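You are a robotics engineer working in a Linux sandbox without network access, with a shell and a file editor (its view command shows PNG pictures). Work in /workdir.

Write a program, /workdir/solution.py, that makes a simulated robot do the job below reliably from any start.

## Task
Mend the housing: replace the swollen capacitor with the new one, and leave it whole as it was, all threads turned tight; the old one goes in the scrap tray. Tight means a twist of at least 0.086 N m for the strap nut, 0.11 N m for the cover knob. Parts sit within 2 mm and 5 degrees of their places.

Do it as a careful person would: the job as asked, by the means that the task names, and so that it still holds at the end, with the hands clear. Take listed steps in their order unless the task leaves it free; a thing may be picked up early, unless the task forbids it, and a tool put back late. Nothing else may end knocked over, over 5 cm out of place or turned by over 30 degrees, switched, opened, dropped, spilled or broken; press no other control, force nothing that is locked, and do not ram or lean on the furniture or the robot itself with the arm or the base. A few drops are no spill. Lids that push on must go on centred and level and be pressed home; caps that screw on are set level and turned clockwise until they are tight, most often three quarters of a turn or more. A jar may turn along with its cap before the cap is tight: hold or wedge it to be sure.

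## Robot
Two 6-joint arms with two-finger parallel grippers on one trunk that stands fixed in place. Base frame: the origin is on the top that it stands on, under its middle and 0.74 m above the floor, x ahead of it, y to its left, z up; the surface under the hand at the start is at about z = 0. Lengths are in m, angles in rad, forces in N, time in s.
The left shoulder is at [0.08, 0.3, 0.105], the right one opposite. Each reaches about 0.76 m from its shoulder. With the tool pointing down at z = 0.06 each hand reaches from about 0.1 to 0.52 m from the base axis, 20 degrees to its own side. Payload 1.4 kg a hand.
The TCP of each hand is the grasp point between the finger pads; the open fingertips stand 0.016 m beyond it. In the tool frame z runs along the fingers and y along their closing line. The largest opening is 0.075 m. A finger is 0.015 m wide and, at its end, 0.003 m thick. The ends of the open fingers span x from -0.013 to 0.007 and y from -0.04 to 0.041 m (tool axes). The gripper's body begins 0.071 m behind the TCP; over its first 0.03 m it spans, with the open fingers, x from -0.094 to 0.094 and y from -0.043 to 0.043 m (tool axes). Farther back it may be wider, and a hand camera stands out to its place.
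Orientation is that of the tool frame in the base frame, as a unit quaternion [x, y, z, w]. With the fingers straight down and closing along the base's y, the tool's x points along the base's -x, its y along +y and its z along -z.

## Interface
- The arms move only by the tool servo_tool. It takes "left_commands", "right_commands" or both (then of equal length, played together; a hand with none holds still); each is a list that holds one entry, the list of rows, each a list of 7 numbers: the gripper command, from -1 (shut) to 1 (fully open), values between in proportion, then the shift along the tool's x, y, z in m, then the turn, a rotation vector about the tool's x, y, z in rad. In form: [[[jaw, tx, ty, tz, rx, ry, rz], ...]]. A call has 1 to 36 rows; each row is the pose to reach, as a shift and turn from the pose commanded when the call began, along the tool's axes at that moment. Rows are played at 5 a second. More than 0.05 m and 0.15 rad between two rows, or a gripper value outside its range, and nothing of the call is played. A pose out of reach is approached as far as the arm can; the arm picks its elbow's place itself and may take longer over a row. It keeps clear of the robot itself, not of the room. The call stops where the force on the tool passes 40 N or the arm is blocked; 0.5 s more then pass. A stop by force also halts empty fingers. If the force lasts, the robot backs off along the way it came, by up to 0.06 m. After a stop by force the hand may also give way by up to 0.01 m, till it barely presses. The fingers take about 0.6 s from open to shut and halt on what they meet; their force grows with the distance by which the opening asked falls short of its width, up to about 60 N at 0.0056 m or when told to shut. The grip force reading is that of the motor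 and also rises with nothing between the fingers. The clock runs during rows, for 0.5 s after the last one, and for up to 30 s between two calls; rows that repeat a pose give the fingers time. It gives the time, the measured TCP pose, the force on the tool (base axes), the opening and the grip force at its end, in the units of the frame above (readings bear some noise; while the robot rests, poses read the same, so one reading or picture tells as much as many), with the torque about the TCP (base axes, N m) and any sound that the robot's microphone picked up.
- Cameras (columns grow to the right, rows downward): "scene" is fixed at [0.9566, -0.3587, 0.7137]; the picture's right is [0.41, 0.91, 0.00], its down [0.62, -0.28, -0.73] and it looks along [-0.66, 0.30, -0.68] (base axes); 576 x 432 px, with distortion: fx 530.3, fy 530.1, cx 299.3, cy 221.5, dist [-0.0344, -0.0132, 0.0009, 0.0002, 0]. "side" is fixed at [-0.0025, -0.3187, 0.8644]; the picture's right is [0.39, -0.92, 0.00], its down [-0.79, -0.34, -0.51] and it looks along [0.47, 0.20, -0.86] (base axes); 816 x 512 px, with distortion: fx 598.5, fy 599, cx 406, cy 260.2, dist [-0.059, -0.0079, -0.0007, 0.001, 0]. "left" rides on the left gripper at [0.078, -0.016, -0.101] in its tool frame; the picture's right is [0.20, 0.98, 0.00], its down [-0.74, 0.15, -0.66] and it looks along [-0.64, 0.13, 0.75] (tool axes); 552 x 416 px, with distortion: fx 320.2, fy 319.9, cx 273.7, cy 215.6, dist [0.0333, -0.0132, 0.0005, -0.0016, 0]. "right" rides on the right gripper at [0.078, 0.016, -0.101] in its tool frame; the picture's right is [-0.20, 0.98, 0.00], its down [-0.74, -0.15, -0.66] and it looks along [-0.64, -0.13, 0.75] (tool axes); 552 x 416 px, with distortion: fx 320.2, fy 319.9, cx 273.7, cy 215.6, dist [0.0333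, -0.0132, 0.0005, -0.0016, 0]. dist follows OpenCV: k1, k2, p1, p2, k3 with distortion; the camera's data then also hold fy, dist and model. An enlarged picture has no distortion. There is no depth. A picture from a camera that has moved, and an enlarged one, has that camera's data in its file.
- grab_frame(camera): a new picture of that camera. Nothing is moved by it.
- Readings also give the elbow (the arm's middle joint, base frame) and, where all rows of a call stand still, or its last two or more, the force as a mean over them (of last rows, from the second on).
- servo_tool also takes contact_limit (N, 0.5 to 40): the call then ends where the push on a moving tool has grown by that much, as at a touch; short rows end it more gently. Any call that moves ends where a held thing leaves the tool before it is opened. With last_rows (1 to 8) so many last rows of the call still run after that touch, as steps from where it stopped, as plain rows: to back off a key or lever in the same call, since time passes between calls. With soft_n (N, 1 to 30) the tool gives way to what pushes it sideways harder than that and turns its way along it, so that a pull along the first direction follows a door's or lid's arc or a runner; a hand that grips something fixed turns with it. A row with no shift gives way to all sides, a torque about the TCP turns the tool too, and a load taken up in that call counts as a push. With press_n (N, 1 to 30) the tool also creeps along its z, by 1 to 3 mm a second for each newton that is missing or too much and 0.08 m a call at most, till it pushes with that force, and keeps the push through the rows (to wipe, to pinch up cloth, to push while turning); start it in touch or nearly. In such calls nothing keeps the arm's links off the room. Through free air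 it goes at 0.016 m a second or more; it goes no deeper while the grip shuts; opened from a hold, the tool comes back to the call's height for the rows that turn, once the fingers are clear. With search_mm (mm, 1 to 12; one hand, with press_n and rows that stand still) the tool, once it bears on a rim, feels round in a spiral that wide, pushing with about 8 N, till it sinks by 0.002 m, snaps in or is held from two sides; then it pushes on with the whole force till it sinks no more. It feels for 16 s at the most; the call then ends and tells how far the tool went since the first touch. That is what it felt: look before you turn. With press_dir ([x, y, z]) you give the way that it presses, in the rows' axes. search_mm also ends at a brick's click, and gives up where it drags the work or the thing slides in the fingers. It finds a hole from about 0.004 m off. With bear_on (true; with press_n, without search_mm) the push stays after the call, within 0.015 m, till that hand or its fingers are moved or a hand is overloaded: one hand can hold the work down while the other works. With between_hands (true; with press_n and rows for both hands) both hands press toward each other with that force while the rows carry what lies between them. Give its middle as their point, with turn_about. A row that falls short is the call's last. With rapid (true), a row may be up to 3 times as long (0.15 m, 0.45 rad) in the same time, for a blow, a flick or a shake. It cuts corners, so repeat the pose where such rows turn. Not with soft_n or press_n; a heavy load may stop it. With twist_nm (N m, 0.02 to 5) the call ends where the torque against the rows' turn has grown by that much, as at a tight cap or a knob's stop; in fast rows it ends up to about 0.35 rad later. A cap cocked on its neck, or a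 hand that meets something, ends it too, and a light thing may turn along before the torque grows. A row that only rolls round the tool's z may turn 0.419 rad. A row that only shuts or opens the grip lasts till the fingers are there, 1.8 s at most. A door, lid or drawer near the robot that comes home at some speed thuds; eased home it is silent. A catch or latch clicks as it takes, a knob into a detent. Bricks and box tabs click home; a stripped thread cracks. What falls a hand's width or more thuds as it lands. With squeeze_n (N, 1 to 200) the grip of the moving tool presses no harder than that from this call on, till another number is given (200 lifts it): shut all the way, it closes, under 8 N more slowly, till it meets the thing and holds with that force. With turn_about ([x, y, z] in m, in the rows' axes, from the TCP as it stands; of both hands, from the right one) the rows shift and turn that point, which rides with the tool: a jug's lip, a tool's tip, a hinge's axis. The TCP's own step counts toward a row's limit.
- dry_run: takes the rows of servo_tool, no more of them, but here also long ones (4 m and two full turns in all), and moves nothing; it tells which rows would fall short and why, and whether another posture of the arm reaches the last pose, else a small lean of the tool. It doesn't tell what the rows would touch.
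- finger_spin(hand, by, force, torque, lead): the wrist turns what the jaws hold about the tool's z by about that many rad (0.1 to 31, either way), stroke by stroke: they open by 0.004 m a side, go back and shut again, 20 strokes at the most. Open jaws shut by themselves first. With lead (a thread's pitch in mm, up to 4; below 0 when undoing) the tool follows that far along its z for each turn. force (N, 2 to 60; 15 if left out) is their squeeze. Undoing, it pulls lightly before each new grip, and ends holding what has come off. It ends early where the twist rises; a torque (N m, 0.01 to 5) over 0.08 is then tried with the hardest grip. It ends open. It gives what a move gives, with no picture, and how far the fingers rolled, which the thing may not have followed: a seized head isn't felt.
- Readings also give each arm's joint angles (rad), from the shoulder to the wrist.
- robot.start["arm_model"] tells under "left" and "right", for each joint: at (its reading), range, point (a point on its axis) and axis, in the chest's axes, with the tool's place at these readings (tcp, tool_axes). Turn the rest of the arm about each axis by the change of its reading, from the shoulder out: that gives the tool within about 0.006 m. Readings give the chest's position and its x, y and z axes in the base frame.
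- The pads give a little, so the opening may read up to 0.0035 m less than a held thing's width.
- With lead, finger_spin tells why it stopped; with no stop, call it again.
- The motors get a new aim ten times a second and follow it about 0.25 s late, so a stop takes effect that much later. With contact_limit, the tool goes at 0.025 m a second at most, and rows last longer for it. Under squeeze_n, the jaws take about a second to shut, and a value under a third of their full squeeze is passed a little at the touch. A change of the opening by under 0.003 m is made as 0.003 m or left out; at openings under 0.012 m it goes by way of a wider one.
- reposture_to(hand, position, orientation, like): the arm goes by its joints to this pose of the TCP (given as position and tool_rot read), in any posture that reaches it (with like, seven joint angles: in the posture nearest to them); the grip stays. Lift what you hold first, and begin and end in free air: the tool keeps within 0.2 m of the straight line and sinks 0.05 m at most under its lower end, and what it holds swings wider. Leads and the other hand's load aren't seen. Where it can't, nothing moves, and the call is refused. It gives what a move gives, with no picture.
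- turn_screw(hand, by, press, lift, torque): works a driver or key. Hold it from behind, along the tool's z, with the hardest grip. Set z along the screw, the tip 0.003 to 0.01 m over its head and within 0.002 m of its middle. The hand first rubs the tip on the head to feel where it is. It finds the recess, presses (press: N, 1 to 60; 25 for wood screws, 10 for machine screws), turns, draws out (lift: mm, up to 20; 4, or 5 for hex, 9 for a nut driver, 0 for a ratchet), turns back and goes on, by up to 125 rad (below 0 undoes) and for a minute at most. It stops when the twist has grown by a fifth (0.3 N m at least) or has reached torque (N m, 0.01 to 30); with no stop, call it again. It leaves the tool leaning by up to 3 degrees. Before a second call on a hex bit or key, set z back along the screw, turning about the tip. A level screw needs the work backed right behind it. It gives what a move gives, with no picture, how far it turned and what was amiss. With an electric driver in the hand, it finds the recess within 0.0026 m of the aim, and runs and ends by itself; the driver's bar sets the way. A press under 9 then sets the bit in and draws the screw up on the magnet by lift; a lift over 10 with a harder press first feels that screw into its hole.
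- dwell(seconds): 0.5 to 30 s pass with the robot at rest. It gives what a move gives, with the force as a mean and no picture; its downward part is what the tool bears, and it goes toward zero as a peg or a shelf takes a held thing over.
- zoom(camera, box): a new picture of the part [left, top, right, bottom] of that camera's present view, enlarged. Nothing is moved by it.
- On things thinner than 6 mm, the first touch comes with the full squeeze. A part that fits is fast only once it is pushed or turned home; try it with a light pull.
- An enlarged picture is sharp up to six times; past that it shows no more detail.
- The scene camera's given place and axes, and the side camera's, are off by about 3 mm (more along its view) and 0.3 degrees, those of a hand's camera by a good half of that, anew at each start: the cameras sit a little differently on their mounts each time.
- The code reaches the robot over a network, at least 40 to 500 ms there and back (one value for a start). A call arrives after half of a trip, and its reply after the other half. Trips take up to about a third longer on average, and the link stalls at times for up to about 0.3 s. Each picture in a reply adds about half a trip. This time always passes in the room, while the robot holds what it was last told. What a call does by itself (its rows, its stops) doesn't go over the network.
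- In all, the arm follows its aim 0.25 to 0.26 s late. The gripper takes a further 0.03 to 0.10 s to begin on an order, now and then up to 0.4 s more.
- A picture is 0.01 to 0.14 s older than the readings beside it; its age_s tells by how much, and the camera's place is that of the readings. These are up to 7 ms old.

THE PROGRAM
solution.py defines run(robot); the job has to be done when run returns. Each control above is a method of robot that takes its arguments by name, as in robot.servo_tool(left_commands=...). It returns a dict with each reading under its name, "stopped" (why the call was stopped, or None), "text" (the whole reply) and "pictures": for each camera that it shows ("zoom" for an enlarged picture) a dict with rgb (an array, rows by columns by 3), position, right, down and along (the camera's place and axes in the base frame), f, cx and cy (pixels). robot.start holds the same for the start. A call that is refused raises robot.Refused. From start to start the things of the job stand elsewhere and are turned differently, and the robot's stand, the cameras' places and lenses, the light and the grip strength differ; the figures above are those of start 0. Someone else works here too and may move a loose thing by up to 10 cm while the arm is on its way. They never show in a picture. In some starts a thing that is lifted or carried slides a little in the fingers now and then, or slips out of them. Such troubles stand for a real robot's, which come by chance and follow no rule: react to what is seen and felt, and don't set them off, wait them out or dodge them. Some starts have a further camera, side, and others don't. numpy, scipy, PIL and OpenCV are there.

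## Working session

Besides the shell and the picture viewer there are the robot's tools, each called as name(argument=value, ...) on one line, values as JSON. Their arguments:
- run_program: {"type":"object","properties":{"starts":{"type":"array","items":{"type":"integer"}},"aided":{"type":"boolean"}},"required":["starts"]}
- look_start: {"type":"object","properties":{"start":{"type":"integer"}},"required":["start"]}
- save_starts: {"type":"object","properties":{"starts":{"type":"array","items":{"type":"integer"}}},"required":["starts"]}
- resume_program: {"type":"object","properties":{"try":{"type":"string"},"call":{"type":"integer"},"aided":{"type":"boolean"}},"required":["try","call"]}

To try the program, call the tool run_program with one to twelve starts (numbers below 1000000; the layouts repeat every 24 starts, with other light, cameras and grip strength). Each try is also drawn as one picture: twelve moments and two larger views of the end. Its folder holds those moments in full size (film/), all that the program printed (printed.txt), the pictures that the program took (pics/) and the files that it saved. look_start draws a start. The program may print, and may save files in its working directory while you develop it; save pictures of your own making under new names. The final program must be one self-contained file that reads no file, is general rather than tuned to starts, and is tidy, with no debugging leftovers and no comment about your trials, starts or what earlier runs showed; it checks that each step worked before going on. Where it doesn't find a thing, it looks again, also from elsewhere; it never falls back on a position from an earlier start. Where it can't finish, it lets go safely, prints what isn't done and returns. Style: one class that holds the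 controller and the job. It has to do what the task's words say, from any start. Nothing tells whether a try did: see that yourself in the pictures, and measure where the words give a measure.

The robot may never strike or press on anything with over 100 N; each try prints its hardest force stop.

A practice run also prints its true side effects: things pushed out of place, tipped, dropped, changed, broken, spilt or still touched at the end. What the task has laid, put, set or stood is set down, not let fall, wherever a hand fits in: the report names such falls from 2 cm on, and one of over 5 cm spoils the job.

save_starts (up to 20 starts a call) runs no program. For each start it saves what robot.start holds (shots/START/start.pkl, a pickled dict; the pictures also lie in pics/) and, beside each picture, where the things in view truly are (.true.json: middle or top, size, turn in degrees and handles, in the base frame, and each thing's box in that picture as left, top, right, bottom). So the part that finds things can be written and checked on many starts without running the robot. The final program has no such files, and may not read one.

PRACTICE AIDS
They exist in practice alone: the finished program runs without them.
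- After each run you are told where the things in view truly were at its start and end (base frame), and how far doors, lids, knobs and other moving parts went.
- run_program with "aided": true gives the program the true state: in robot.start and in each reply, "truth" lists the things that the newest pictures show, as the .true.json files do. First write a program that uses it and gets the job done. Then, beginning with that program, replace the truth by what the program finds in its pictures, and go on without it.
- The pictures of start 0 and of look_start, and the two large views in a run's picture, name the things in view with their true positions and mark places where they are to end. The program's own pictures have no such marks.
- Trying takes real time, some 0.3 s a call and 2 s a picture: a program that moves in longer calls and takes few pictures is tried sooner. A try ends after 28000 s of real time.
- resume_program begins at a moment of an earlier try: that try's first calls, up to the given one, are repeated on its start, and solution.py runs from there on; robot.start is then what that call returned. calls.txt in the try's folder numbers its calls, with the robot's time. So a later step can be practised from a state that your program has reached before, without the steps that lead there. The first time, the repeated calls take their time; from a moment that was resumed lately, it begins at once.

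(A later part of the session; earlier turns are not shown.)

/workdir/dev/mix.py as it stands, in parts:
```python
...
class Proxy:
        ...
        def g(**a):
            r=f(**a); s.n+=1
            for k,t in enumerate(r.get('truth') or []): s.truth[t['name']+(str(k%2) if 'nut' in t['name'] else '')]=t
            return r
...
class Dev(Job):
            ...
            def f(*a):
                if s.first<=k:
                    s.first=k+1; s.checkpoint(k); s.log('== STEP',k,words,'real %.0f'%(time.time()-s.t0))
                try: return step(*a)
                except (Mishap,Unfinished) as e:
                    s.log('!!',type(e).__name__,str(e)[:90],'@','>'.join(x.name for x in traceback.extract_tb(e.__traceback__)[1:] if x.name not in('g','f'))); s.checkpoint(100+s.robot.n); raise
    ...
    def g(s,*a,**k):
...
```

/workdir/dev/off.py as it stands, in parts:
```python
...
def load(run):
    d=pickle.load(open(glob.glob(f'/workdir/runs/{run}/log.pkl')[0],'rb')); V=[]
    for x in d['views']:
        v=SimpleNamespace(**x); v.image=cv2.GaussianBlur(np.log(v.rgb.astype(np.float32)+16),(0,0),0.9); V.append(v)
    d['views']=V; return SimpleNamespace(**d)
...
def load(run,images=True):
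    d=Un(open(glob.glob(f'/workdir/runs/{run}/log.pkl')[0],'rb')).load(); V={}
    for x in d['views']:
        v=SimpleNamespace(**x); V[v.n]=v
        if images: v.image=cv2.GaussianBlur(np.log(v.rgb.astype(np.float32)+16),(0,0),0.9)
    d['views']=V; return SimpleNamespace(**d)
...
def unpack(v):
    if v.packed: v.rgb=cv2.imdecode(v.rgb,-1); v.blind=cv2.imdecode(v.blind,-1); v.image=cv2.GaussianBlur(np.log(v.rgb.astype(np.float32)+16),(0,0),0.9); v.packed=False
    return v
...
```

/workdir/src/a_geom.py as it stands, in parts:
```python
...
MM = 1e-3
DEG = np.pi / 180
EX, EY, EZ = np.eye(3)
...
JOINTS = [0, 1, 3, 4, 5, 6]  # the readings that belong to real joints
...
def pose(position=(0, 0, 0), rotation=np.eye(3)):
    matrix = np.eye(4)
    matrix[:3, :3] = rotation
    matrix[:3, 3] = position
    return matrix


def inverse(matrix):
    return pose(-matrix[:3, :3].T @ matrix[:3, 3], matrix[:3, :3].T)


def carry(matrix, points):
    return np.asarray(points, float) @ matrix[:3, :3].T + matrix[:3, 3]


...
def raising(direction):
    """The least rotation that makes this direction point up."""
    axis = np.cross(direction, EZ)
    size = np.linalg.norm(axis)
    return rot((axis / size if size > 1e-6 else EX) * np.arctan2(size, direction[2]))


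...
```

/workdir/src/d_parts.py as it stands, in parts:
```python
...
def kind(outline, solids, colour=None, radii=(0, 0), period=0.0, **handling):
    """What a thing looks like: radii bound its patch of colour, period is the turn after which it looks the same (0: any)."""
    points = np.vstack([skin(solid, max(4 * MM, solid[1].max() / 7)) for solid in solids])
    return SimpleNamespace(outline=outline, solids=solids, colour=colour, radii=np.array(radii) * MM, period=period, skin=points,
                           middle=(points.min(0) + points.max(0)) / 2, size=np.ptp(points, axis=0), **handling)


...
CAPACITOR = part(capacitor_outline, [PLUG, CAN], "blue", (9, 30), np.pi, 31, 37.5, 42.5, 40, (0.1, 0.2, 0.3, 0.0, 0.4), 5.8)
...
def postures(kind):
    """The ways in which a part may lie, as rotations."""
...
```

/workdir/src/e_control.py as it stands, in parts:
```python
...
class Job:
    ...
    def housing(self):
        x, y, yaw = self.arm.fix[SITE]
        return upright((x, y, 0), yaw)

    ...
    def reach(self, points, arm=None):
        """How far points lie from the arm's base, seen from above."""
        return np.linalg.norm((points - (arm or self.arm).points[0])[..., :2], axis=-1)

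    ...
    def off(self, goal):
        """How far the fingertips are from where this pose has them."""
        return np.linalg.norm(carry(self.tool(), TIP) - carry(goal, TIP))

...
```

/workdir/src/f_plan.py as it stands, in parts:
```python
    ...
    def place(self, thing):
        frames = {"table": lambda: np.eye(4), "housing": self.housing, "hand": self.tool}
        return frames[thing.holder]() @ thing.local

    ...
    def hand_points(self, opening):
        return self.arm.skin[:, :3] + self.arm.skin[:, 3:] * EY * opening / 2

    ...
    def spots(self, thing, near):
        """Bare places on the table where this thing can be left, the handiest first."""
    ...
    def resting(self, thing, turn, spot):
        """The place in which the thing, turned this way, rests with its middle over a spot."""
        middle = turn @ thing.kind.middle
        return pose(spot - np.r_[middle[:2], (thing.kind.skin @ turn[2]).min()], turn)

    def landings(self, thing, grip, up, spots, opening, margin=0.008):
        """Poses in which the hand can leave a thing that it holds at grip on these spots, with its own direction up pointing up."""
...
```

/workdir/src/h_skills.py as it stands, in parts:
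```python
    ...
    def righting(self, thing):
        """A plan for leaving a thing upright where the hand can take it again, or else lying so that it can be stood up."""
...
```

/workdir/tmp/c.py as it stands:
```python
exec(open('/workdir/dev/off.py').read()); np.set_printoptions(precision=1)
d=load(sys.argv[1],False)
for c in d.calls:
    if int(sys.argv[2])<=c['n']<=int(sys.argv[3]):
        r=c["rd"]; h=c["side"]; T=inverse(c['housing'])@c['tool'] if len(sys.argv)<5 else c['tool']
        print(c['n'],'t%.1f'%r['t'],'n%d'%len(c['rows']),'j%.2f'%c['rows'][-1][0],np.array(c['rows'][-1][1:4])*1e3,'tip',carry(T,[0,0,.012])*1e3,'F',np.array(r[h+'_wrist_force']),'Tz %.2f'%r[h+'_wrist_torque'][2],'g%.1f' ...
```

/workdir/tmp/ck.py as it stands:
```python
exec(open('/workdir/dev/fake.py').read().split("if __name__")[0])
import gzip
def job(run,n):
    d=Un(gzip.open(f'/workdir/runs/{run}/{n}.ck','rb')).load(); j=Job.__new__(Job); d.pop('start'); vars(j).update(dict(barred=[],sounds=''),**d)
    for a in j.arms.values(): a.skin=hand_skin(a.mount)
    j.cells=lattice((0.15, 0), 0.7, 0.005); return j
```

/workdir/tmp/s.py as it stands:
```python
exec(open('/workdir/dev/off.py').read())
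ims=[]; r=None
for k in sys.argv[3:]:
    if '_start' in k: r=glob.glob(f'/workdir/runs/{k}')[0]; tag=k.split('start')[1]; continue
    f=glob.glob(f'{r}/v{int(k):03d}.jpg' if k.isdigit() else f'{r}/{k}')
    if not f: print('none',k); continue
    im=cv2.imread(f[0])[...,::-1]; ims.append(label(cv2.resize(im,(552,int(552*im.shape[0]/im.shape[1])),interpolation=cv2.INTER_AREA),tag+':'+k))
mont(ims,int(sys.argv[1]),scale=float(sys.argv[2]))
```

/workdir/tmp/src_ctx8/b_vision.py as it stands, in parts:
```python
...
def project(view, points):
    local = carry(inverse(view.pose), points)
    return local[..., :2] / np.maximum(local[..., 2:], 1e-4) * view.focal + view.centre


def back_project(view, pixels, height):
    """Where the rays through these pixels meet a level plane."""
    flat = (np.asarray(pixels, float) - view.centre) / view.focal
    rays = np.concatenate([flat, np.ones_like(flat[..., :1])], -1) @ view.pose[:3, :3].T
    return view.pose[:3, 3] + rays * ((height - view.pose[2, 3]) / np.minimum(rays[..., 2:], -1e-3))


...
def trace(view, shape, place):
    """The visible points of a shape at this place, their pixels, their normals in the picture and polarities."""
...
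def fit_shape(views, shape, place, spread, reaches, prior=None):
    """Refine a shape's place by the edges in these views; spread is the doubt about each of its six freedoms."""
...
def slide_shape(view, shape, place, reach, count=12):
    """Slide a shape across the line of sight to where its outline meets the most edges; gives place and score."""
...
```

```bash
cd /workdir; cat > tmp/st.sh <<'E'
# st.sh run fromstep tostep [width]
awk "/STEP $2 /{f=1} /STEP $3 /{f=0} f" runs/$1/trace.txt | grep -v -E '(stroke|back) .*[0-9] $' | sed -e 's/  */ /g' | cut -c1-${4:-140}
E
for s in 103 109 119; do echo "--$s"; bash tmp/st.sh 040_start$s 3 5 | head -32; done
```

```text
--103
12 19 == STEP 3 find the new capacitor real 30
15 24 sight_flat board d[-3.1 -1.5 0. ] r[ 0. 0. 179.3] sup 0.79 n267 v6 err[ 5. -3. 0.]
17 24 make_out new capacitor d[-20.7 10.6 14. ] r[67. 62.6 40.7] sup 1.00 n118 v8 err[ 4. -4. -1.] tilt 89/90
17 24 spot new capacitor d[-20.7 10.6 14. ] r[67. 62.6 40.7] err[ 4. -4. -1.] tilt 89/90
17 24 == STEP 4 stand the new capacitor ready real 37
23 34 sight new capacitor d[ 1.2 0.4 -0.4] r[-0.1 0.7 0.8] sup 1.00 n124 v9 err[ 5. -3. -1.] tilt 90/90
27 38 sight new capacitor d[-1. -0.1 -0. ] r[ 0. -0.3 -0.8] sup 1.00 n82 v10 err[ 4. -4. -1.] tilt 89/90
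36 48 grasp new capacitor lean 53 r 660
38 50 gap 36.3/37.0
41 53 sight_held new capacitor d[-2. -0.5 -0.9] r[ 0.1 -0.1 -0.4] sup 0.89 n64 v11
41 53 !! Mishap there is no place to leave the new capacitor @ prepare>stand_up>set_down
45 56 !! Mishap there is no place to leave the new capacitor @ prepare>stand_up>set_down
47 56 !! Mishap there is no place to leave the new capacitor @ prepare>stand_up>set_down
49 56 !! Mishap there is no place to leave the new capacitor @ prepare>stand_up>set_down
51 56 !! Mishap there is no place to leave the new capacitor @ prepare>stand_up>set_down
53 56 !! Mishap there is no place to leave the new capacitor @ prepare>stand_up>set_down
55 56 !! Mishap there is no place to leave the new capacitor @ prepare>stand_up>set_down
57 56 !! Mishap there is no place to leave the new capacitor @ prepare>stand_up>set_down
58 73 == END
--109
12 21 == STEP 3 find the new capacitor real 26
17 24 make_out new capacitor d[ 8.1 -0.1 -12.2] r[ 0. 0. 68.6] sup 0.76 n102 v8 err[ 6. 0. -10.] tilt 0/90
17 24 spot new capacitor d[ 8.1 -0.1 -12.2] r[ 0. 0. 68.6] err[ 6. 0. -10.] tilt 0/90
18 24 sight_flat board d[130.8 -2.9 0. ] r[ 0. 0. 162.4] sup 0.70 n209 v9 err[-3. 12. 0.]
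18 24 == STEP 4 stand the new capacitor ready real 38
--119
12 19 == STEP 3 find the new capacitor real 22
16 24 sight_flat board d[-11.9 -5.2 0. ] r[ 0. 0. -0.4] sup 0.92 n236 v6 err[ 7. -1. 0.]
17 24 make_out new capacitor d[-19.7 10.5 23.9] r[91.2 40.2 34.7] sup 0.99 n119 v7 err[ 8. -1. -2.] tilt 98/98
17 24 spot new capacitor d[-19.7 10.5 23.9] r[91.2 40.2 34.7] err[ 8. -1. -2.] tilt 98/98
17 24 == STEP 4 stand the new capacitor ready real 31
25 37 sight new capacitor d[-0.4 -1.4 -1.2] r[-0.5 -1. -0.6] sup 0.95 n101 v8 err[ 8. -2. -2.] tilt 96/98
28 39 sight new capacitor d[-0.4 0. -0.3] r[ 0.4 -0.2 0.4] sup 0.93 n101 v9 err[ 7. -2. -3.] tilt 97/98
37 49 MISS gap 55.9/37.0
41 53 !! Mishap the fingers missed the new capacitor @ prepare>stand_up>pick>missed>missed
50 63 sight_flat board d[0.3 0. 0. ] r[ -0. -0. -179.6] sup 0.86 n229 v10 err[ 8. -1. 0.]
51 63 make_out new capacitor d[1.1 1.7 1.8] r[0. 0.9 0.5] sup 0.98 n119 v11 err[ 9. -0. -1.] tilt 97/98
51 63 spot new capacitor d[1.1 1.7 1.8] r[0. 0.9 0.5] err[ 9. -0. -1.] tilt 97/98
54 71 sight new capacitor d[ 0.5 -2.8 -2.1] r[-0.3 -0.9 -0.7] sup 1.00 n102 v12 err[ 9. -3. -3.] tilt 96/98
56 73 sight new capacitor d[-0.9 1.1 0.2] r[0.1 0.4 0.5] sup 0.90 n109 v13 err[ 8. -2. -3.] tilt 97/98
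60 77 grasp new capacitor lean 58 r 673
62 80 gap 36.7/37.0
64 82 sight_held new capacitor d[1.7 0.4 1.3] r[ 0. -5.6 -0. ] sup 0.75 n88 v14
66 88 sight_held new capacitor d[-3.2 0.6 7.3] r[ 3.7 2.8 -2.5] sup 1.00 n95 v15
68 92 press 4 -> -0.3 off [-0.2 -2.5] F [1.5 3.1 2.4] <genexpr>
68 92 release new capacitor table [ 520. -304. 12.2] tilt 86
72 95 sight new capacitor d[ 1.1 -2.4 -1.9] r[-5.3 -7.5 -1.3] sup 0.98 n138 v16 err[ 8. -0. 1.] tilt 89/90
75 101 sight new capacitor d[ 1.7 -3.8 2.4] r[-1.2 -1.2 0.1] sup 0.95 n102 v17 err[10. -4. 3.] tilt 90/90
77 103 sight new capacitor d[-0.9 0.8 0. ] r[0. 0.1 0.1] sup 1.00 n102 v18 err[ 9. -4. 3.] tilt 90/90
81 106 grasp new capacitor lean 51 r 435
82 108 gap 37.4/37.5
84 110 sight_held new capacitor d[ 0.7 -0.1 -0.6] r[ 0.1 -0.6 -0.6] sup 1.00 n51 v19
86 116 sight_held new capacitor d[1.4 0.4 0.5] r[ 0.1 2.3 -0.6] sup 1.00 n53 v20
89 120 press 4 -> -0.1 off [0.1 1.1] F [-0.1 1.2 2.1] <genexpr>
89 120 release new capacitor table [ 415. -323.9 -0.1] tilt 0
93 123 sight new capacitor d[-1.3 0.3 0.5] r[0. 0. 0.] sup 0.84 n102 v21 err[ 6. -3. -0.]
```

```bash
cd /workdir && for s in 116 104; do echo "--$s"; bash tmp/st.sh 040_start$s 3 5 | head -34; done; for s in 115 73; do grep -B2 -A3 "knob is not where" runs/040_start$s/trace.txt | sed -e 's/  */ /g' | cut -c1-140; done
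```

```text
--116
13 30 == STEP 3 find the new capacitor real 37
16 41 sight_flat board d[8.5 8.2 0. ] r[0. 0. 0.3] sup 0.80 n105 v6 err[ 4. 6. -0.]
17 41 make_out new capacitor d[37.6 -9.3 23.4] r[-83. -44.6 50.9] sup 0.98 n137 v7 err[5. 7. 2.] tilt 90/90
17 41 spot new capacitor d[37.6 -9.3 23.4] r[-83. -44.6 50.9] err[5. 7. 2.] tilt 90/90
17 41 == STEP 4 stand the new capacitor ready real 49
22 52 sight new capacitor d[-1.7 -1.9 -0.4] r[ 1.6 -0.8 -2.2] sup 0.92 n123 v8 err[4. 6. 2.] tilt 90/90
24 54 sight new capacitor d[-0.6 0.1 -0.6] r[2.5 0.3 1.1] sup 0.97 n102 v9 err[3. 6. 2.] tilt 88/90
28 60 grasp new capacitor lean 10 r 276
29 62 gap 37.4/37.5
31 64 sight_held new capacitor d[ 0.5 0.2 -1. ] r[-0. -0.4 0.4] sup 1.00 n56 v10
34 77 sight_held new capacitor d[ 0.2 -0.3 -0. ] r[-0.1 0.5 0.4] sup 1.00 n55 v11
36 81 press 4 -> 2.2 off [-1.3 0.7] F [-0.1 0.5 6. ] <genexpr>
36 81 release new capacitor table [256.9 -77. 12.3] tilt 90
40 85 sight new capacitor d[-0.1 0.8 -1.1] r[-0.6 -0. 1.1] sup 1.00 n123 v12 err[-3. -2. 1.] tilt 90/90
43 90 sight new capacitor d[-0.1 -2.2 -0.4] r[-0.8 0.1 -0.8] sup 1.00 n102 v13 err[-3. -4. 1.] tilt 90/90
45 93 sight new capacitor d[0.5 0.2 0.2] r[ 0.1 -0.2 0.2] sup 0.99 n102 v14 err[-2. -4. 1.] tilt 90/90
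48 97 grasp new capacitor lean 51 r 409
49 99 gap 37.4/37.5
51 101 sight_held new capacitor d[-0.2 0.2 -0.2] r[ 0.1 0.6 -0.6] sup 1.00 n51 v15
53 109 sight_held new capacitor d[0.1 0.1 0. ] r[ 0. 0.2 -0.3] sup 1.00 n50 v16
55 113 press 4 -> 1.3 off [0.9 2.1] F [-1.6 1.5 3. ] <genexpr>
55 113 release new capacitor table [236.3 -42.6 1.5] tilt 0
59 118 sight new capacitor d[0.2 0.5 1.1] r[0. 0. 0.3] sup 0.94 n102 v17 err[-1. -3. 2.]
--104
13 30 == STEP 3 find the new capacitor real 39
16 41 sight_flat False board d[0. 0. 0.] r[0. 0. 0.] sup 0.41 n271 v6 err[ 24. -74. 0.]
17 41 make_out new capacitor d[-26.4 -0.7 31.6] r[75.9 73.9 62.4] sup 0.98 n136 v7 err[-6. -6. 6.] tilt 98/97
17 41 spot new capacitor d[-26.4 -0.7 31.6] r[75.9 73.9 62.4] err[-6. -6. 6.] tilt 98/97
18 41 sight_flat False board d[0. 0. 0.] r[0. 0. 0.] sup 0.46 n262 v8 err[ 24. -74. 0.]
18 41 == STEP 4 stand the new capacitor ready real 55
24 54 sight new capacitor d[ 2.2 -0.3 -3. ] r[ 0.9 -1.5 -0.5] sup 1.00 n102 v9 err[-3. -6. 3.] tilt 97/97
27 56 sight new capacitor d[0. 0. 0.] r[-0. 0. 0.] sup 1.00 n102 v10 err[-3. -6. 3.] tilt 97/97
35 67 MISS gap 53.0/37.5
37 69 !! Mishap the fingers missed the new capacitor @ prepare>stand_up>pick>missed>missed
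43 79 sight_flat False board d[0. 0. 0.] r[0. 0. 0.] sup 0.41 n270 v11 err[ 24. -74. 0.]
44 79 make_out new capacitor d[-1.7 0.5 3.6] r[-1.7 1.1 0.8] sup 0.98 n136 v12 err[-5. -5. 7.] tilt 98/97
44 79 spot new capacitor d[-1.7 0.5 3.6] r[-1.7 1.1 0.8] err[-5. -5. 7.] tilt 98/97
49 90 sight new capacitor d[ 2.5 -0.7 -3.4] r[ 1.8 -1.4 -0.7] sup 1.00 n102 v13 err[-3. -6. 4.] tilt 97/97
52 93 sight new capacitor d[-0.1 0.2 -0.2] r[0.1 0.1 0. ] sup 1.00 n102 v14 err[-3. -6. 3.] tilt 97/97
60 103 MISS gap 57.1/37.5
62 106 !! Mishap the fingers missed the new capacitor @ prepare>stand_up>pick>missed>missed
68 115 sight_flat False board d[0. 0. 0.] r[0. 0. 0.] sup 0.41 n269 v15 err[ 24. -74. 0.]
69 115 make_out new capacitor d[-2.2 0.2 3.4] r[-1.8 1.5 0.7] sup 0.98 n136 v16 err[-5. -6. 6.] tilt 98/97
69 115 spot new capacitor d[-2.2 0.2 3.4] r[-1.8 1.5 0.7] err[-5. -6. 6.] tilt 98/97
72 121 sight new capacitor d[-0.7 0.2 -0. ] r[ 1.2 0.7 -0.4] sup 0.89 n130 v17 err[-6. -5. 6.] tilt 99/97
74 123 sight new capacitor d[0.5 0.4 0.5] r[ 0.2 -0. -0.2] sup 1.00 n128 v18 err[-5. -5. 7.] tilt 99/97
78 128 grasp new capacitor lean 1 r 217
79 130 gap 37.2/37.5
81 132 sight_held new capacitor d[-1.2 0.1 0. ] r[ 0. -0.2 -0.2] sup 1.00 n90 v19
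83 144 sight_held new capacitor d[-0.2 0.1 0.4] r[0. 0.8 0.1] sup 1.00 n87 v20
85 148 press 4 -> 1.2 off [-1.3 0.8] F [-0.1 0.8 8.9] <genexpr>
85 148 release new capacitor table [201.5 190.9 11. ] tilt 89
89 152 sight new capacitor d[-0.1 0.8 0.7] r[-0.1 -1.2 -0.5] sup 0.98 n130 v21 err[-4. -0. 2.] tilt 90/90
92 157 sight new capacitor d[ 0.5 -2.3 0.3] r[-0.2 0.4 0.3] sup 1.00 n102 v22 err[-4. -2. 2.] tilt 89/90
94 159 sight new capacitor d[-0.6 -0.1 -0.1] r[-0.1 -0.1 -0.2] sup 1.00 n102 v23 err[-5. -2. 2.] tilt 90/90
98 165 grasp new capacitor lean 49 r 163
99 167 gap 37.2/37.5
101 169 sight_held new capacitor d[0.8 0.2 0.3] r[-0. 2.1 0. ] sup 1.00 n51 v24
558 1049 range lean 0.22 span 3.70
561 1054 sight False knob d[0. 0. 0.] r[0. 0. 0.] sup 0.00 n74 v84 err[ 18. -45. 1.]
561 1054 !! Mishap the knob is not where it was @ put_on>fetch>pick
569 1061 make_out knob d[-20.2 46.4 -0.9] r[ 0. 0. -0.] sup 0.84 n72 v88 err[-2. 1. 0.]
569 1061 spot knob d[-20.2 46.4 -0.9] r[ 0. 0. -0.] err[-2. 1. 0.]
569 1061 range lean 0.22 span 3.70
576 1114 range lean 0.22 span 3.33
579 1120 sight False knob d[0. 0. 0.] r[0. 0. 0.] sup 0.02 n74 v86 err[ 42. -81. 1.]
579 1120 !! Mishap the knob is not where it was @ put_on>fetch>pick
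586 1128 make_out knob d[-42.2 79.7 -0.9] r[ 0. 0. -0.] sup 0.95 n73 v89 err[-0. -1. -0.]
586 1128 spot knob d[-42.2 79.7 -0.9] r[ 0. 0. -0.] err[-0. -1. -0.]
586 1128 range lean 0.22 span 3.33
```

```bash
cd /workdir && bash tmp/st.sh 040_start116 11 12 | head -30; bash tmp/st.sh 040_start109 11 12 | head -40; cat > tmp/q.py <<'E'
exec(open('/workdir/tmp/ck.py').read())
j=job('040_start103',141); t=j.held; g=inverse(t.local)
print(t.local, t.square, j.place(t)[2,:3], j.barred)
sp=j.spots(t,j.housing()[:3,3]); print(len(sp),j.reach(sp).round(2))
print(len(list(islice(j.righting(t)(g,.0483),8))))
for up in (EX,-EX,EY,-EY):
    G=list(islice(j.landings(t,g,up,sp,.0483),3)); h=raising(up)@g[:3,:3]; pl=j.resting(t,raising(up),np.zeros(3))
    print(up,len(G),'lean',np.arccos(-h[2,2])/DEG,'low',carry(pl@g,j.hand_points(.0483))[:,2].min())
E
python3 tmp/q.py; python3 tmp/s.py 3 0.8 040_start109 7 8 9 040_start104 6 8 040_start103 10
```

```text
299 687 == STEP 11 fit the new capacitor real 479
303 695 sight new capacitor d[ 0.3 -0.8 -0.9] r[ 0. 0. -1.] sup 1.00 n102 v46 err[-1. -4. 1.]
305 697 sight new capacitor d[-0.2 -0.3 -0.3] r[ 0. 0. -0.1] sup 1.00 n95 v47 err[-1. -4. 1.]
309 704 grasp new capacitor lean 6 r 386
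310 706 MISS gap 30.4/37.5
312 709 !! Mishap the fingers missed the new capacitor @ put_on>fetch>pick>grasp>grasp>missed>missed
318 715 make_out new capacitor d[ 0.7 10.9 19.4] r[86.8 21.4 2.8] sup 0.76 n109 v50 err[-1. -4. 2.] tilt 89/90
318 715 spot new capacitor d[ 0.7 10.9 19.4] r[86.8 21.4 2.8] err[-1. -4. 2.] tilt 89/90
321 724 sight new capacitor d[0.6 0.5 0.1] r[ 0.4 1.4 -2.1] sup 0.97 n136 v51 err[-1. -4. 2.] tilt 90/90
323 726 sight new capacitor d[-0.1 -0.2 0.2] r[-0.2 -0.2 -0.4] sup 0.98 n136 v52 err[-1. -4. 2.] tilt 90/90
327 732 grasp new capacitor lean 0 r 395
328 734 gap 36.3/37.0
330 736 sight_held new capacitor d[ 0.3 0.2 -0. ] r[ 0. -0.3 0. ] sup 1.00 n71 v53
333 743 sight_held new capacitor d[ 0.1 -0. -0.1] r[ 0. -0.1 0. ] sup 1.00 n70 v54
335 747 press 4 -> 3.8 off [-0.2 0.7] F [ 1.8 -3.7 6.3] <genexpr>
335 747 release new capacitor table [248.3 -80.7 22.9] tilt 90
339 751 sight new capacitor d[1. 1.3 0.4] r[-0.6 -0.2 0.1] sup 0.99 n136 v55 err[-1. -3. 4.] tilt 90/90
342 759 sight new capacitor d[-0.7 0.3 -4.4] r[ 0.5 -1.1 2.1] sup 0.90 n99 v56 err[-2. -3. -1.] tilt 92/90
344 762 sight new capacitor d[-0.1 1.4 -0.1] r[-0.1 1.1 2.4] sup 0.96 n102 v57 err[-2. -3. -0.] tilt 90/90
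348 768 grasp new capacitor lean 51 r 410
349 770 gap 19.1/20.0
351 772 sight_held new capacitor d[ 1.7 0.3 -1.6] r[0. 2.2 0.3] sup 1.00 n51 v58
353 780 sight_held new capacitor d[-0.4 -0.1 0.2] r[-0. -0.2 0. ] sup 1.00 n50 v59
355 784 press 4 -> -0.9 off [2.2 0.2] F [-0.5 3.4 2.4] <genexpr>
355 784 release new capacitor table [247.5 -44.7 -0.7] tilt 0
359 789 sight new capacitor d[ 0.5 -1.2 0.3] r[ 0. 0. -0.4] sup 1.00 n102 v60 err[-2. -5. -1.]
362 796 sight new capacitor d[1.3 0.8 2.8] r[0. 0. 0.1] sup 0.95 n102 v61 err[-1. -4. 2.]
364 798 sight new capacitor d[-0. -0.6 -0.6] r[0. 0. 0.5] sup 1.00 n102 v62 err[-1. -5. 1.]
368 804 grasp new capacitor lean 6 r 392
369 806 gap 37.1/37.5
258 510 == STEP 11 fit the new capacitor real 383
262 517 sight new capacitor d[12.6 -7.6 26.1] r[-49.6 -74.6 9.3] sup 1.00 n124 v36 err[ 2. 1. -2.] tilt 89/90
262 517 !! Mishap the new capacitor lies otherwise than it seemed @ put_on>fetch>pick
266 522 sight new capacitor d[-2.2 2.3 -4.5] r[ 0.9 0.3 -0.4] sup 1.00 n89 v37 err[-0. 4. -6.] tilt 89/90
269 525 sight new capacitor d[-1. 1.2 -0. ] r[0.1 0.6 1.3] sup 1.00 n83 v38 err[-2. 5. -6.] tilt 88/90
277 533 MISS gap 57.0/37.5
279 535 !! Mishap the fingers missed the new capacitor @ put_on>fetch>stand_up>pick>missed>missed
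283 541 sight_flat board d[ 1.2 -2. 0. ] r[ 0. 0. 179.5] sup 0.71 n211 v39 err[-1. 10. 0.]
285 541 make_out new capacitor d[-1.3 -2.7 -0.2] r[14.4 19.1 -5.6] sup 0.72 n102 v41 err[-1. 2. 1.] tilt 64/90
285 541 spot new capacitor d[-1.3 -2.7 -0.2] r[14.4 19.1 -5.6] err[-1. 2. 1.] tilt 64/90
288 548 sight new capacitor d[3.1 1. 2.6] r[-15.6 -20.5 4.7] sup 1.00 n102 v42 err[ 0. 3. -4.] tilt 90/90
288 548 !! Mishap the new capacitor lies otherwise than it seemed @ put_on>fetch>stand_up>pick
292 556 sight new capacitor d[ 0.5 -2.3 0.5] r[ 2.3 -1.4 -0.2] sup 0.91 n135 v43 err[ 1. 1. -4.] tilt 90/90
294 558 sight new capacitor d[1. 0.8 1.4] r[-1.5 0.6 0.3] sup 0.92 n132 v44 err[ 2. 2. -2.] tilt 90/90
298 562 grasp new capacitor lean 0 r 196
299 563 gap 36.0/37.0
301 565 sight_held new capacitor d[-0.2 0.2 -0.8] r[ 0. -0.9 -0.1] sup 0.98 n85 v45
303 578 sight_held new capacitor d[0. 0. 0.1] r[ 0. 0.3 -0.1] sup 1.00 n85 v46
305 581 press 4 -> 0.3 off [0.1 2.1] F [-0.7 -0.7 4.3] <genexpr>
305 581 release new capacitor table [255.1 323.1 10.5] tilt 90
309 584 sight new capacitor d[-1.8 1.6 -0.1] r[ 0.8 0.4 -0.2] sup 0.94 n137 v47 err[1. 3. 0.] tilt 90/90
312 592 sight new capacitor d[-2. 0.5 -4.7] r[-0.7 0.9 0.2] sup 1.00 n102 v48 err[-1. 3. -4.] tilt 89/90
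314 594 sight new capacitor d[-0.3 -0.2 -0.7] r[ 0.3 -0.1 -0.3] sup 0.98 n102 v49 err[-1. 3. -5.] tilt 89/90
318 598 grasp new capacitor lean 51 r 165
319 599 gap 37.2/37.5
322 602 sight_held new capacitor d[ 1. -0.1 -0.6] r[-0. 0.3 0.4] sup 1.00 n62 v50
324 607 sight_held new capacitor d[-0.2 -0. 0.3] r[-0. 0.4 0.5] sup 1.00 n64 v51
326 610 press 4 -> 1.3 off [-1.8 -2.8] F [-1.6 0.1 3.1] <genexpr>
326 610 release new capacitor table [268. 316.6 1.6] tilt 0
330 614 sight new capacitor d[ 0.2 0.8 -0. ] r[ 0. 0. -0.] sup 0.97 n102 v52 err[3. 3. 1.]
333 622 sight new capacitor d[-2.7 -1.3 -3. ] r[ 0. 0. -0.5] sup 1.00 n102 v53 err[ 1. 2. -2.]
335 623 sight new capacitor d[0.2 0.2 0.5] r[ 0. 0. -0.] sup 0.97 n102 v54 err[ 1. 2. -1.]
339 628 grasp new capacitor lean 6 r 207
340 629 gap 37.2/37.5
344 633 sight_held new capacitor d[-1.6 0.2 -0.2] r[-0. 0.1 0.1] sup 1.00 n66 v56
344 633 sight_housing housing d[ 0.1 -0.2 0. ] r[0. 0. 0.1] err[ 2. 1. -1.] mis 1
349 639 press 7 -> 3.9 off [-0.1 -0. ] F [-0.9 0.5 8.8] plug_in
350 642 call None heard: snap F [ 1.8 -1.2 18. ]
350 642 press 22 -> -1.2 off [0.1 0.1] F [ 1.8 -1.2 18. ] plug_in
350 642 release new capacitor housing [ 0. -31.2 18. ] tilt 0
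[[-0.34 -0.94 -0.01  0.  ]
 [ 0.    0.01 -1.    0.02]
 [ 0.94 -0.34 -0.    0.01]
 [ 0.    0.    0.    1.  ]] True [-0.3   0.95  0.02] []
40 [0.24 0.24 0.24 0.27 0.24 0.28 0.22 0.25 0.21 0.21 0.21 0.41 0.19 0.42 0.44 0.43 0.18 0.44 0.45 0.45 0.46 0.18 0.47 0.45 0.45 0.43 0.18 0.46 0.48 0.48 0.48 0.48 0.45
 0.16 0.48 0.49 0.15 0.17 0.45 0.5 ]
0
[1. 0. 0.] 0 lean 160.02401505162234 low -0.14253516252480977
[-1. -0. -0.] 3 lean 19.97598494837766 low 0.012285043499356437
[0. 1. 0.] 0 lean 70.02409038264875 low -0.04802011862317192
[-0. -1. -0.] 0 lean 109.97590961735125 low -0.11632600556300583
none 7
```

View /workdir/tmp/a.png

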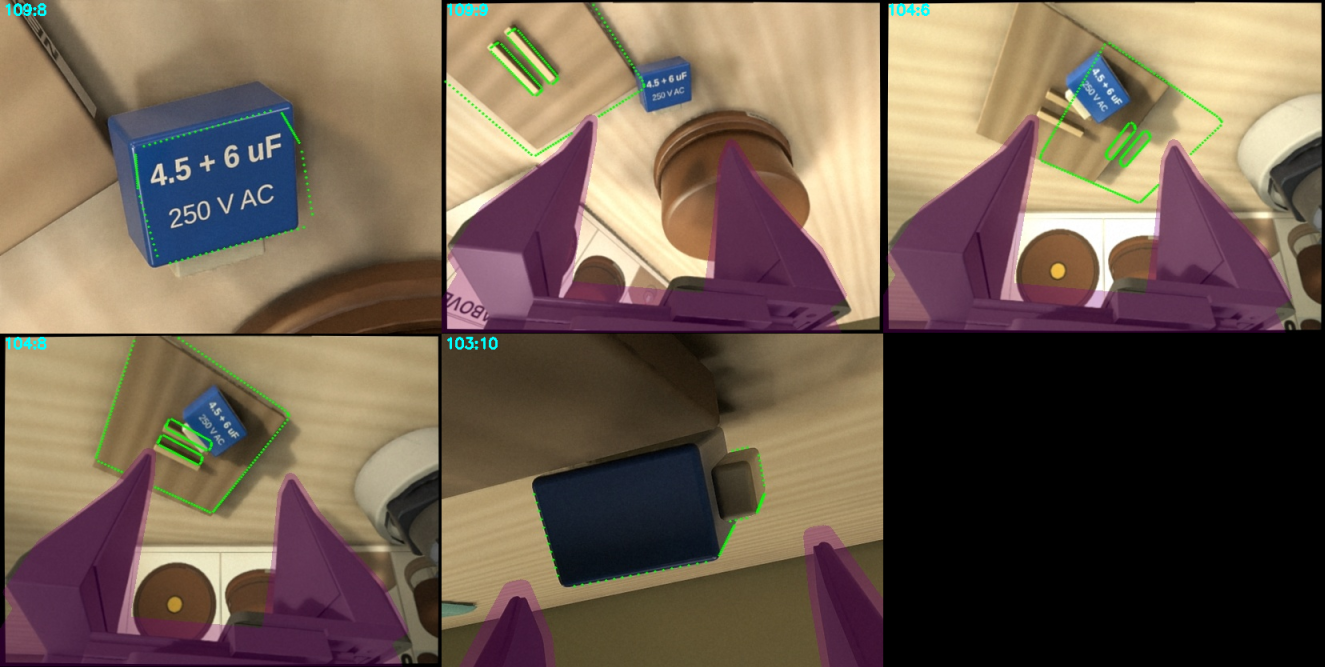

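```bash
cd /workdir && grep -n -B12 -A8 "out of the arm" runs/040_start116/trace.txt | sed -e 's/  */ /g' | cut -c1-150; python3 tmp/c.py 040_start116 303 311 w
```

```text
159-263 623 == STEP 10 put the old capacitor in the tray real 437
160-263 623 reach_into
161-266 629 sight_housing housing d[-0. -0.1 0. ] r[0. 0. 0.] sup 0.89 n400 v41 err[ 1. -1. -1.] mis 4
162-270 635 press 0 -> -1.2 off [-0.5 1.1] F [-0.7 -0.1 2. ] reach_into
163-272 638 grasp old capacitor lean 6 r 275
164-273 639 gap 37.1/37.5
165-274 641 call None heard: pop F [ 0.4 -0.5 -1.4]
166-277 649 sight_flat tray d[-0.4 -7.3 0. ] r[ 0. 0. -1.8] sup 0.71 n135 v42 err[-3. -9. 0.]
167-277 649 spot tray d[-0.4 -7.3 0. ] r[ 0. 0. -1.8] err[-3. -9. 0.]
168-281 658 sight_held old capacitor d[-0.2 -0.1 -0.7] r[ 0. -1.9 -0.3] sup 1.00 n70 v43
169-286 667 press 4 -> 7.0 off [-0.1 -4. ] F [ 1.3 -2.2 2.9] <genexpr>
170-286 667 release old capacitor table [ 230.5 -219.4 13. ] tilt 20
171:290 673 !! Mishap a place is out of the arm's reach @ scrap>set_down>slide
172-299 687 make_out old capacitor d[-12.7 -8.7 7.9] r[-67.2 20.7 -13.8] sup 0.96 n119 v45 err[-8. -6. 7.] tilt 91/90
173-299 687 spot old capacitor d[-12.7 -8.7 7.9] r[-67.2 20.7 -13.8] err[-8. -6. 7.] tilt 91/90
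174-299 687 == STEP 11 fit the new capacitor real 479
175-303 695 sight new capacitor d[ 0.3 -0.8 -0.9] r[ 0. 0. -1.] sup 1.00 n102 v46 err[-1. -4. 1.]
176-305 697 sight new capacitor d[-0.2 -0.3 -0.3] r[ 0. 0. -0.1] sup 1.00 n95 v47 err[-1. -4. 1.]
177-309 704 grasp new capacitor lean 6 r 386
178-310 706 MISS gap 30.4/37.5
179-312 709 !! Mishap the fingers missed the new capacitor @ put_on>fetch>pick>grasp>grasp>missed>missed
304 t697.3 n4 j0.24 [ 0.6 -2.2 27.5] tip [234.5 -39.6  50.6] F [-2.8  3.7 -0.9] Tz 0.01 g46.8 L [-3.3  6.5 -6.1 -5.5 -0.3 -4. ] 
306 t700.3 n3 j0.24 [ 2.4 -1.1 21.5] tip [235.3 -41.1  30.5] F [0.4 0.  0.3] Tz 0.00 g46.4 L [-0.6  4.6  3.6 -5.5  2.   3.3] 
307 t701.5 n1 j0.24 [-0.3 -4.9 -4.8] tip [236.3 -43.   30.8] F [ 1.8 -1.4 -0.9] Tz -0.02 g46.4 L [ 2.3  0.2 -8.8 -1.6  2.   4. ] 
308 t702.7 n1 j0.24 [ 0.4  0.9 -2.6] tip [236.1 -41.8  31.3] F [ 0.2  1.  -1.3] Tz 0.04 g46.4 L [ 1.4 -3.8 -9.   0.2 -2.   0.3] 
309 t703.9 n1 j0.24 [-1.3 -2.5 -1.8] tip [237.  -43.1  33.2] F [-0.1 -0.3 -0.7] Tz 0.01 g46.4 L [-0.5 -6.5 -4.2 -5.5 -2.  -0.7] 
310 t705.7 n1 j-1.00 [0. 0. 0.] tip [239.4 -50.   40.5] F [0.1 1.7 0.8] Tz -0.02 g30.4 L [-0.4  6.3  5.1  5.5  2.   1.1] s
311 t707.0 n1 j0.19 [0. 0. 0.] tip [239.  -48.9  39.3] F [-0.4  0.1  0. ] Tz -0.02 g44.5 L [-1.1  3.1  5.3  1.2 -0.5 -0.8] 
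```

```bash
cd /workdir && cat > tmp/q.py <<'E'
exec(open('/workdir/dev/off.py').read()); np.set_printoptions(precision=3)
L=load('040_start116',False)
for c in L.calls:
    if 303<=c['n']<=312:
        r=c['rd']; print(c['n'],np.array(r['left_joint angles'])[JOINTS],r['left_position'],np.array(c['rows'][-1][1:])*1e3,[l[:150] for l in r['text'].split('\n') if 'allow' in l or 'reach' in l])
# how often does the hand move in a jaw-only call?
for run in sorted(glob.glob('/workdir/runs/04*')):
    L=load(run.split('/')[-1],False); out=[]
    for a,c in zip(L.calls,L.calls[1:]):
        if len(c['rows'])==1 and not np.any(c['rows'][0][1:]) and c['side']==a['side']:
            d=np.linalg.norm(c['tool'][:3,3]-a['tool'][:3,3])*1e3
            if d>3: out.append('%d:%.0f%s'%(c['n'],d,'s' if c['rows'][0][0]==-1 else 'o'))
    print(run[-8:],out)
E
python3 tmp/q.py
```

```text
304 [0.993 0.494 1.454 1.234 1.672 1.26 ] [0.2424, -0.0248, 0.0595] [ 0.589 -2.199 27.471 -0.199 -2.735 16.749] ["left joints allow a turn about the tool's z of: [3.491, -0.698]"]
306 [0.99  0.518 1.501 1.166 1.663 1.251] [0.2431, -0.0262, 0.0396] [ 2.425 -1.122 21.462 -5.888  6.213  2.014] ["left joints allow a turn about the tool's z of: [3.491, -0.698]"]
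307 [0.993 0.518 1.499 1.159 1.667 1.258] [0.2433, -0.0284, 0.0397] [ -0.343  -4.857  -4.826  17.679 -12.923  -3.02 ] ["left joints allow a turn about the tool's z of: [3.491, -0.698]"]
308 [0.997 0.518 1.497 1.168 1.674 1.262] [0.2427, -0.0275, 0.0403] [ 0.392  0.87  -2.557 -2.088 -2.612  2.027] ["left joints allow a turn about the tool's z of: [3.491, -0.698]"]
309 [0.995 0.518 1.491 1.168 1.674 1.255] [0.2437, -0.0287, 0.0421] [-1.348 -2.49  -1.776 15.748 -0.583  3.958] ["left joints allow a turn about the tool's z of: [3.491, -0.698]"]
310 [0.995 0.504 1.482 1.155 1.665 1.253] [0.2462, -0.0352, 0.0488] [0. 0. 0. 0. 0. 0.] ["left joints allow a turn about the tool's z of: [3.491, -0.698]"]
311 [0.997 0.508 1.482 1.159 1.667 1.255] [0.2457, -0.0342, 0.0477] [0. 0. 0. 0. 0. 0.] ["left joints allow a turn about the tool's z of: [3.491, -0.698]"]
312 [0.998 0.489 1.342 1.321 1.669 1.257] [0.2443, -0.0329, 0.0892] [ -2.114  -1.014 -48.451  17.179  -5.016   0.664] ["left joints allow a turn about the tool's z of: [3.491, -0.698]"]
start103 ['20:4o']
start104 []
start109 ['21:7o', '471:3o']
start115 ['22:26o', '445:4o', '591:4o']
start116 ['38:4o', '294:6o', '301:3o', '310:10s', '328:3s']
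start119 ['48:4o', '62:5s', '161:4o']
_start73 ['326:3o']
_start99 []
```

```bash
cd /workdir && sed -n '/^def shift_scores/,/^def slide/p' src/b_vision.py; cat > tmp/q.py <<'E'
exec(open('/workdir/dev/off.py').read())
for run,ns in (('040_start109',(7,8,40,41)),('040_start116',(49,50))):
    L=load(run,False)
    for n in ns:
        v=unpack(L.views[n]); T=v.truth['new capacitor']
        mid=back_project(v,v.size/2,0.0185); kind=CAPACITOR
        places=[pose(mid-t@kind.middle,t) for t in postures(kind)]; places=[p for p in places if p[2,2]<.99]
        sl=sorted((slide_shape(v,kind.outline,p,.0154,8)+(p[2,3],) for p in places),key=lambda e:-e[1]); out=[]
        for p,s,h in sl[:16]:
            p=pose(back_project(v,project(v,p[:3,3]),h),p[:3,:3]); f=fit_shape([v],kind.outline,p,np.r_[0.01, 0.01, 0.006, 0.15, 0.15, 0.15], np.array([3, 2, 1.5, 1, 0.7]) * MM)
            out.append('%.2f>%.2f'%(s,f.support))
        print(run,n,(mid-T['centre'])*1e3,T['yaw'],T['tilt'],len(places),' '.join(out))
E
python3 tmp/q.py
```

```text
def shift_scores(view, shape, place, shifts, blur=1.0):
    """How well the shape's outline meets edges when it is moved in the picture by each of these pixel shifts."""
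    _, pixels, normals, polarity = trace(view, shape, place)
    if len(pixels) < 6:
        return np.zeros(len(shifts))
    cache = view.__dict__.setdefault("slopes", {})
    if blur not in cache:
        soft = cv2.GaussianBlur(view.image, (0, 0), blur)
        cache[blur] = [cv2.Sobel(soft, cv2.CV_32F, dx, 1 - dx) * np.float32(np.hypot(1, blur) / 8) for dx in (1, 0)]
    moved = pixels[:, None] + shifts
    slopes = sum(sample(part, moved) * normals[:, k, None, None].astype(np.float32) for k, part in enumerate(cache[blur]))
    return edge_strength(slopes, polarity[:, None]).sum(0) / (len(pixels) + 10)


def slide_shape(view, shape, place, reach, count=12):
040_start109 7 [-4.8   5.86  2.5 ] -117.0 90 108 0.61>0.57 0.61>0.56 0.60>0.72 0.57>0.45 0.56>0.53 0.55>0.57 0.55>0.46 0.55>0.41 0.54>0.94 0.54>0.52 0.54>0.60 0.53>0.48 0.53>0.55 0.52>0.50 0.52>0.49 0.52>0.54
040_start109 8 [-1.51  6.93  2.5 ] -117.0 90 108 0.62>0.56 0.60>0.73 0.60>0.63 0.60>0.74 0.57>0.50 0.56>0.45 0.54>0.48 0.54>0.38 0.54>0.39 0.54>0.67 0.54>0.52 0.53>0.38 0.53>0.93 0.53>0.41 0.53>0.44 0.52>0.54
040_start109 40 [-2.75  4.    2.5 ] -117.0 90 108 0.62>0.71 0.61>0.60 0.60>0.56 0.56>0.50 0.56>0.44 0.55>0.47 0.55>0.47 0.54>0.97 0.54>0.49 0.54>0.51 0.54>0.66 0.53>0.45 0.53>0.43 0.53>0.43 0.53>0.43 0.53>0.61
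040_start109 41 [-1.35  2.69  2.5 ] -117.0 90 108 0.62>0.58 0.60>0.72 0.59>0.56 0.57>0.64 0.57>0.51 0.56>0.46 0.55>0.46 0.55>0.54 0.54>0.62 0.54>0.66 0.54>0.52 0.53>0.97 0.53>0.50 0.53>0.39 0.53>0.42 0.52>0.44
040_start116 49 [  7.35 -10.94  -0.5 ] 104.0 90 108 0.64>0.78 0.63>0.62 0.52>0.41 0.51>0.46 0.51>0.75 0.51>0.40 0.49>0.80 0.48>0.31 0.48>0.53 0.48>0.55 0.45>0.45 0.45>0.34 0.44>0.32 0.44>0.28 0.44>0.25 0.44>0.28
040_start116 50 [ 1.01 -5.42 -0.5 ] 104.0 90 108 0.62>0.78 0.62>0.67 0.54>0.44 0.51>0.48 0.50>0.76 0.50>0.41 0.50>0.55 0.48>0.39 0.47>0.39 0.47>0.95 0.46>0.41 0.45>0.36 0.45>0.25 0.45>0.34 0.44>0.22 0.43>0.42
```

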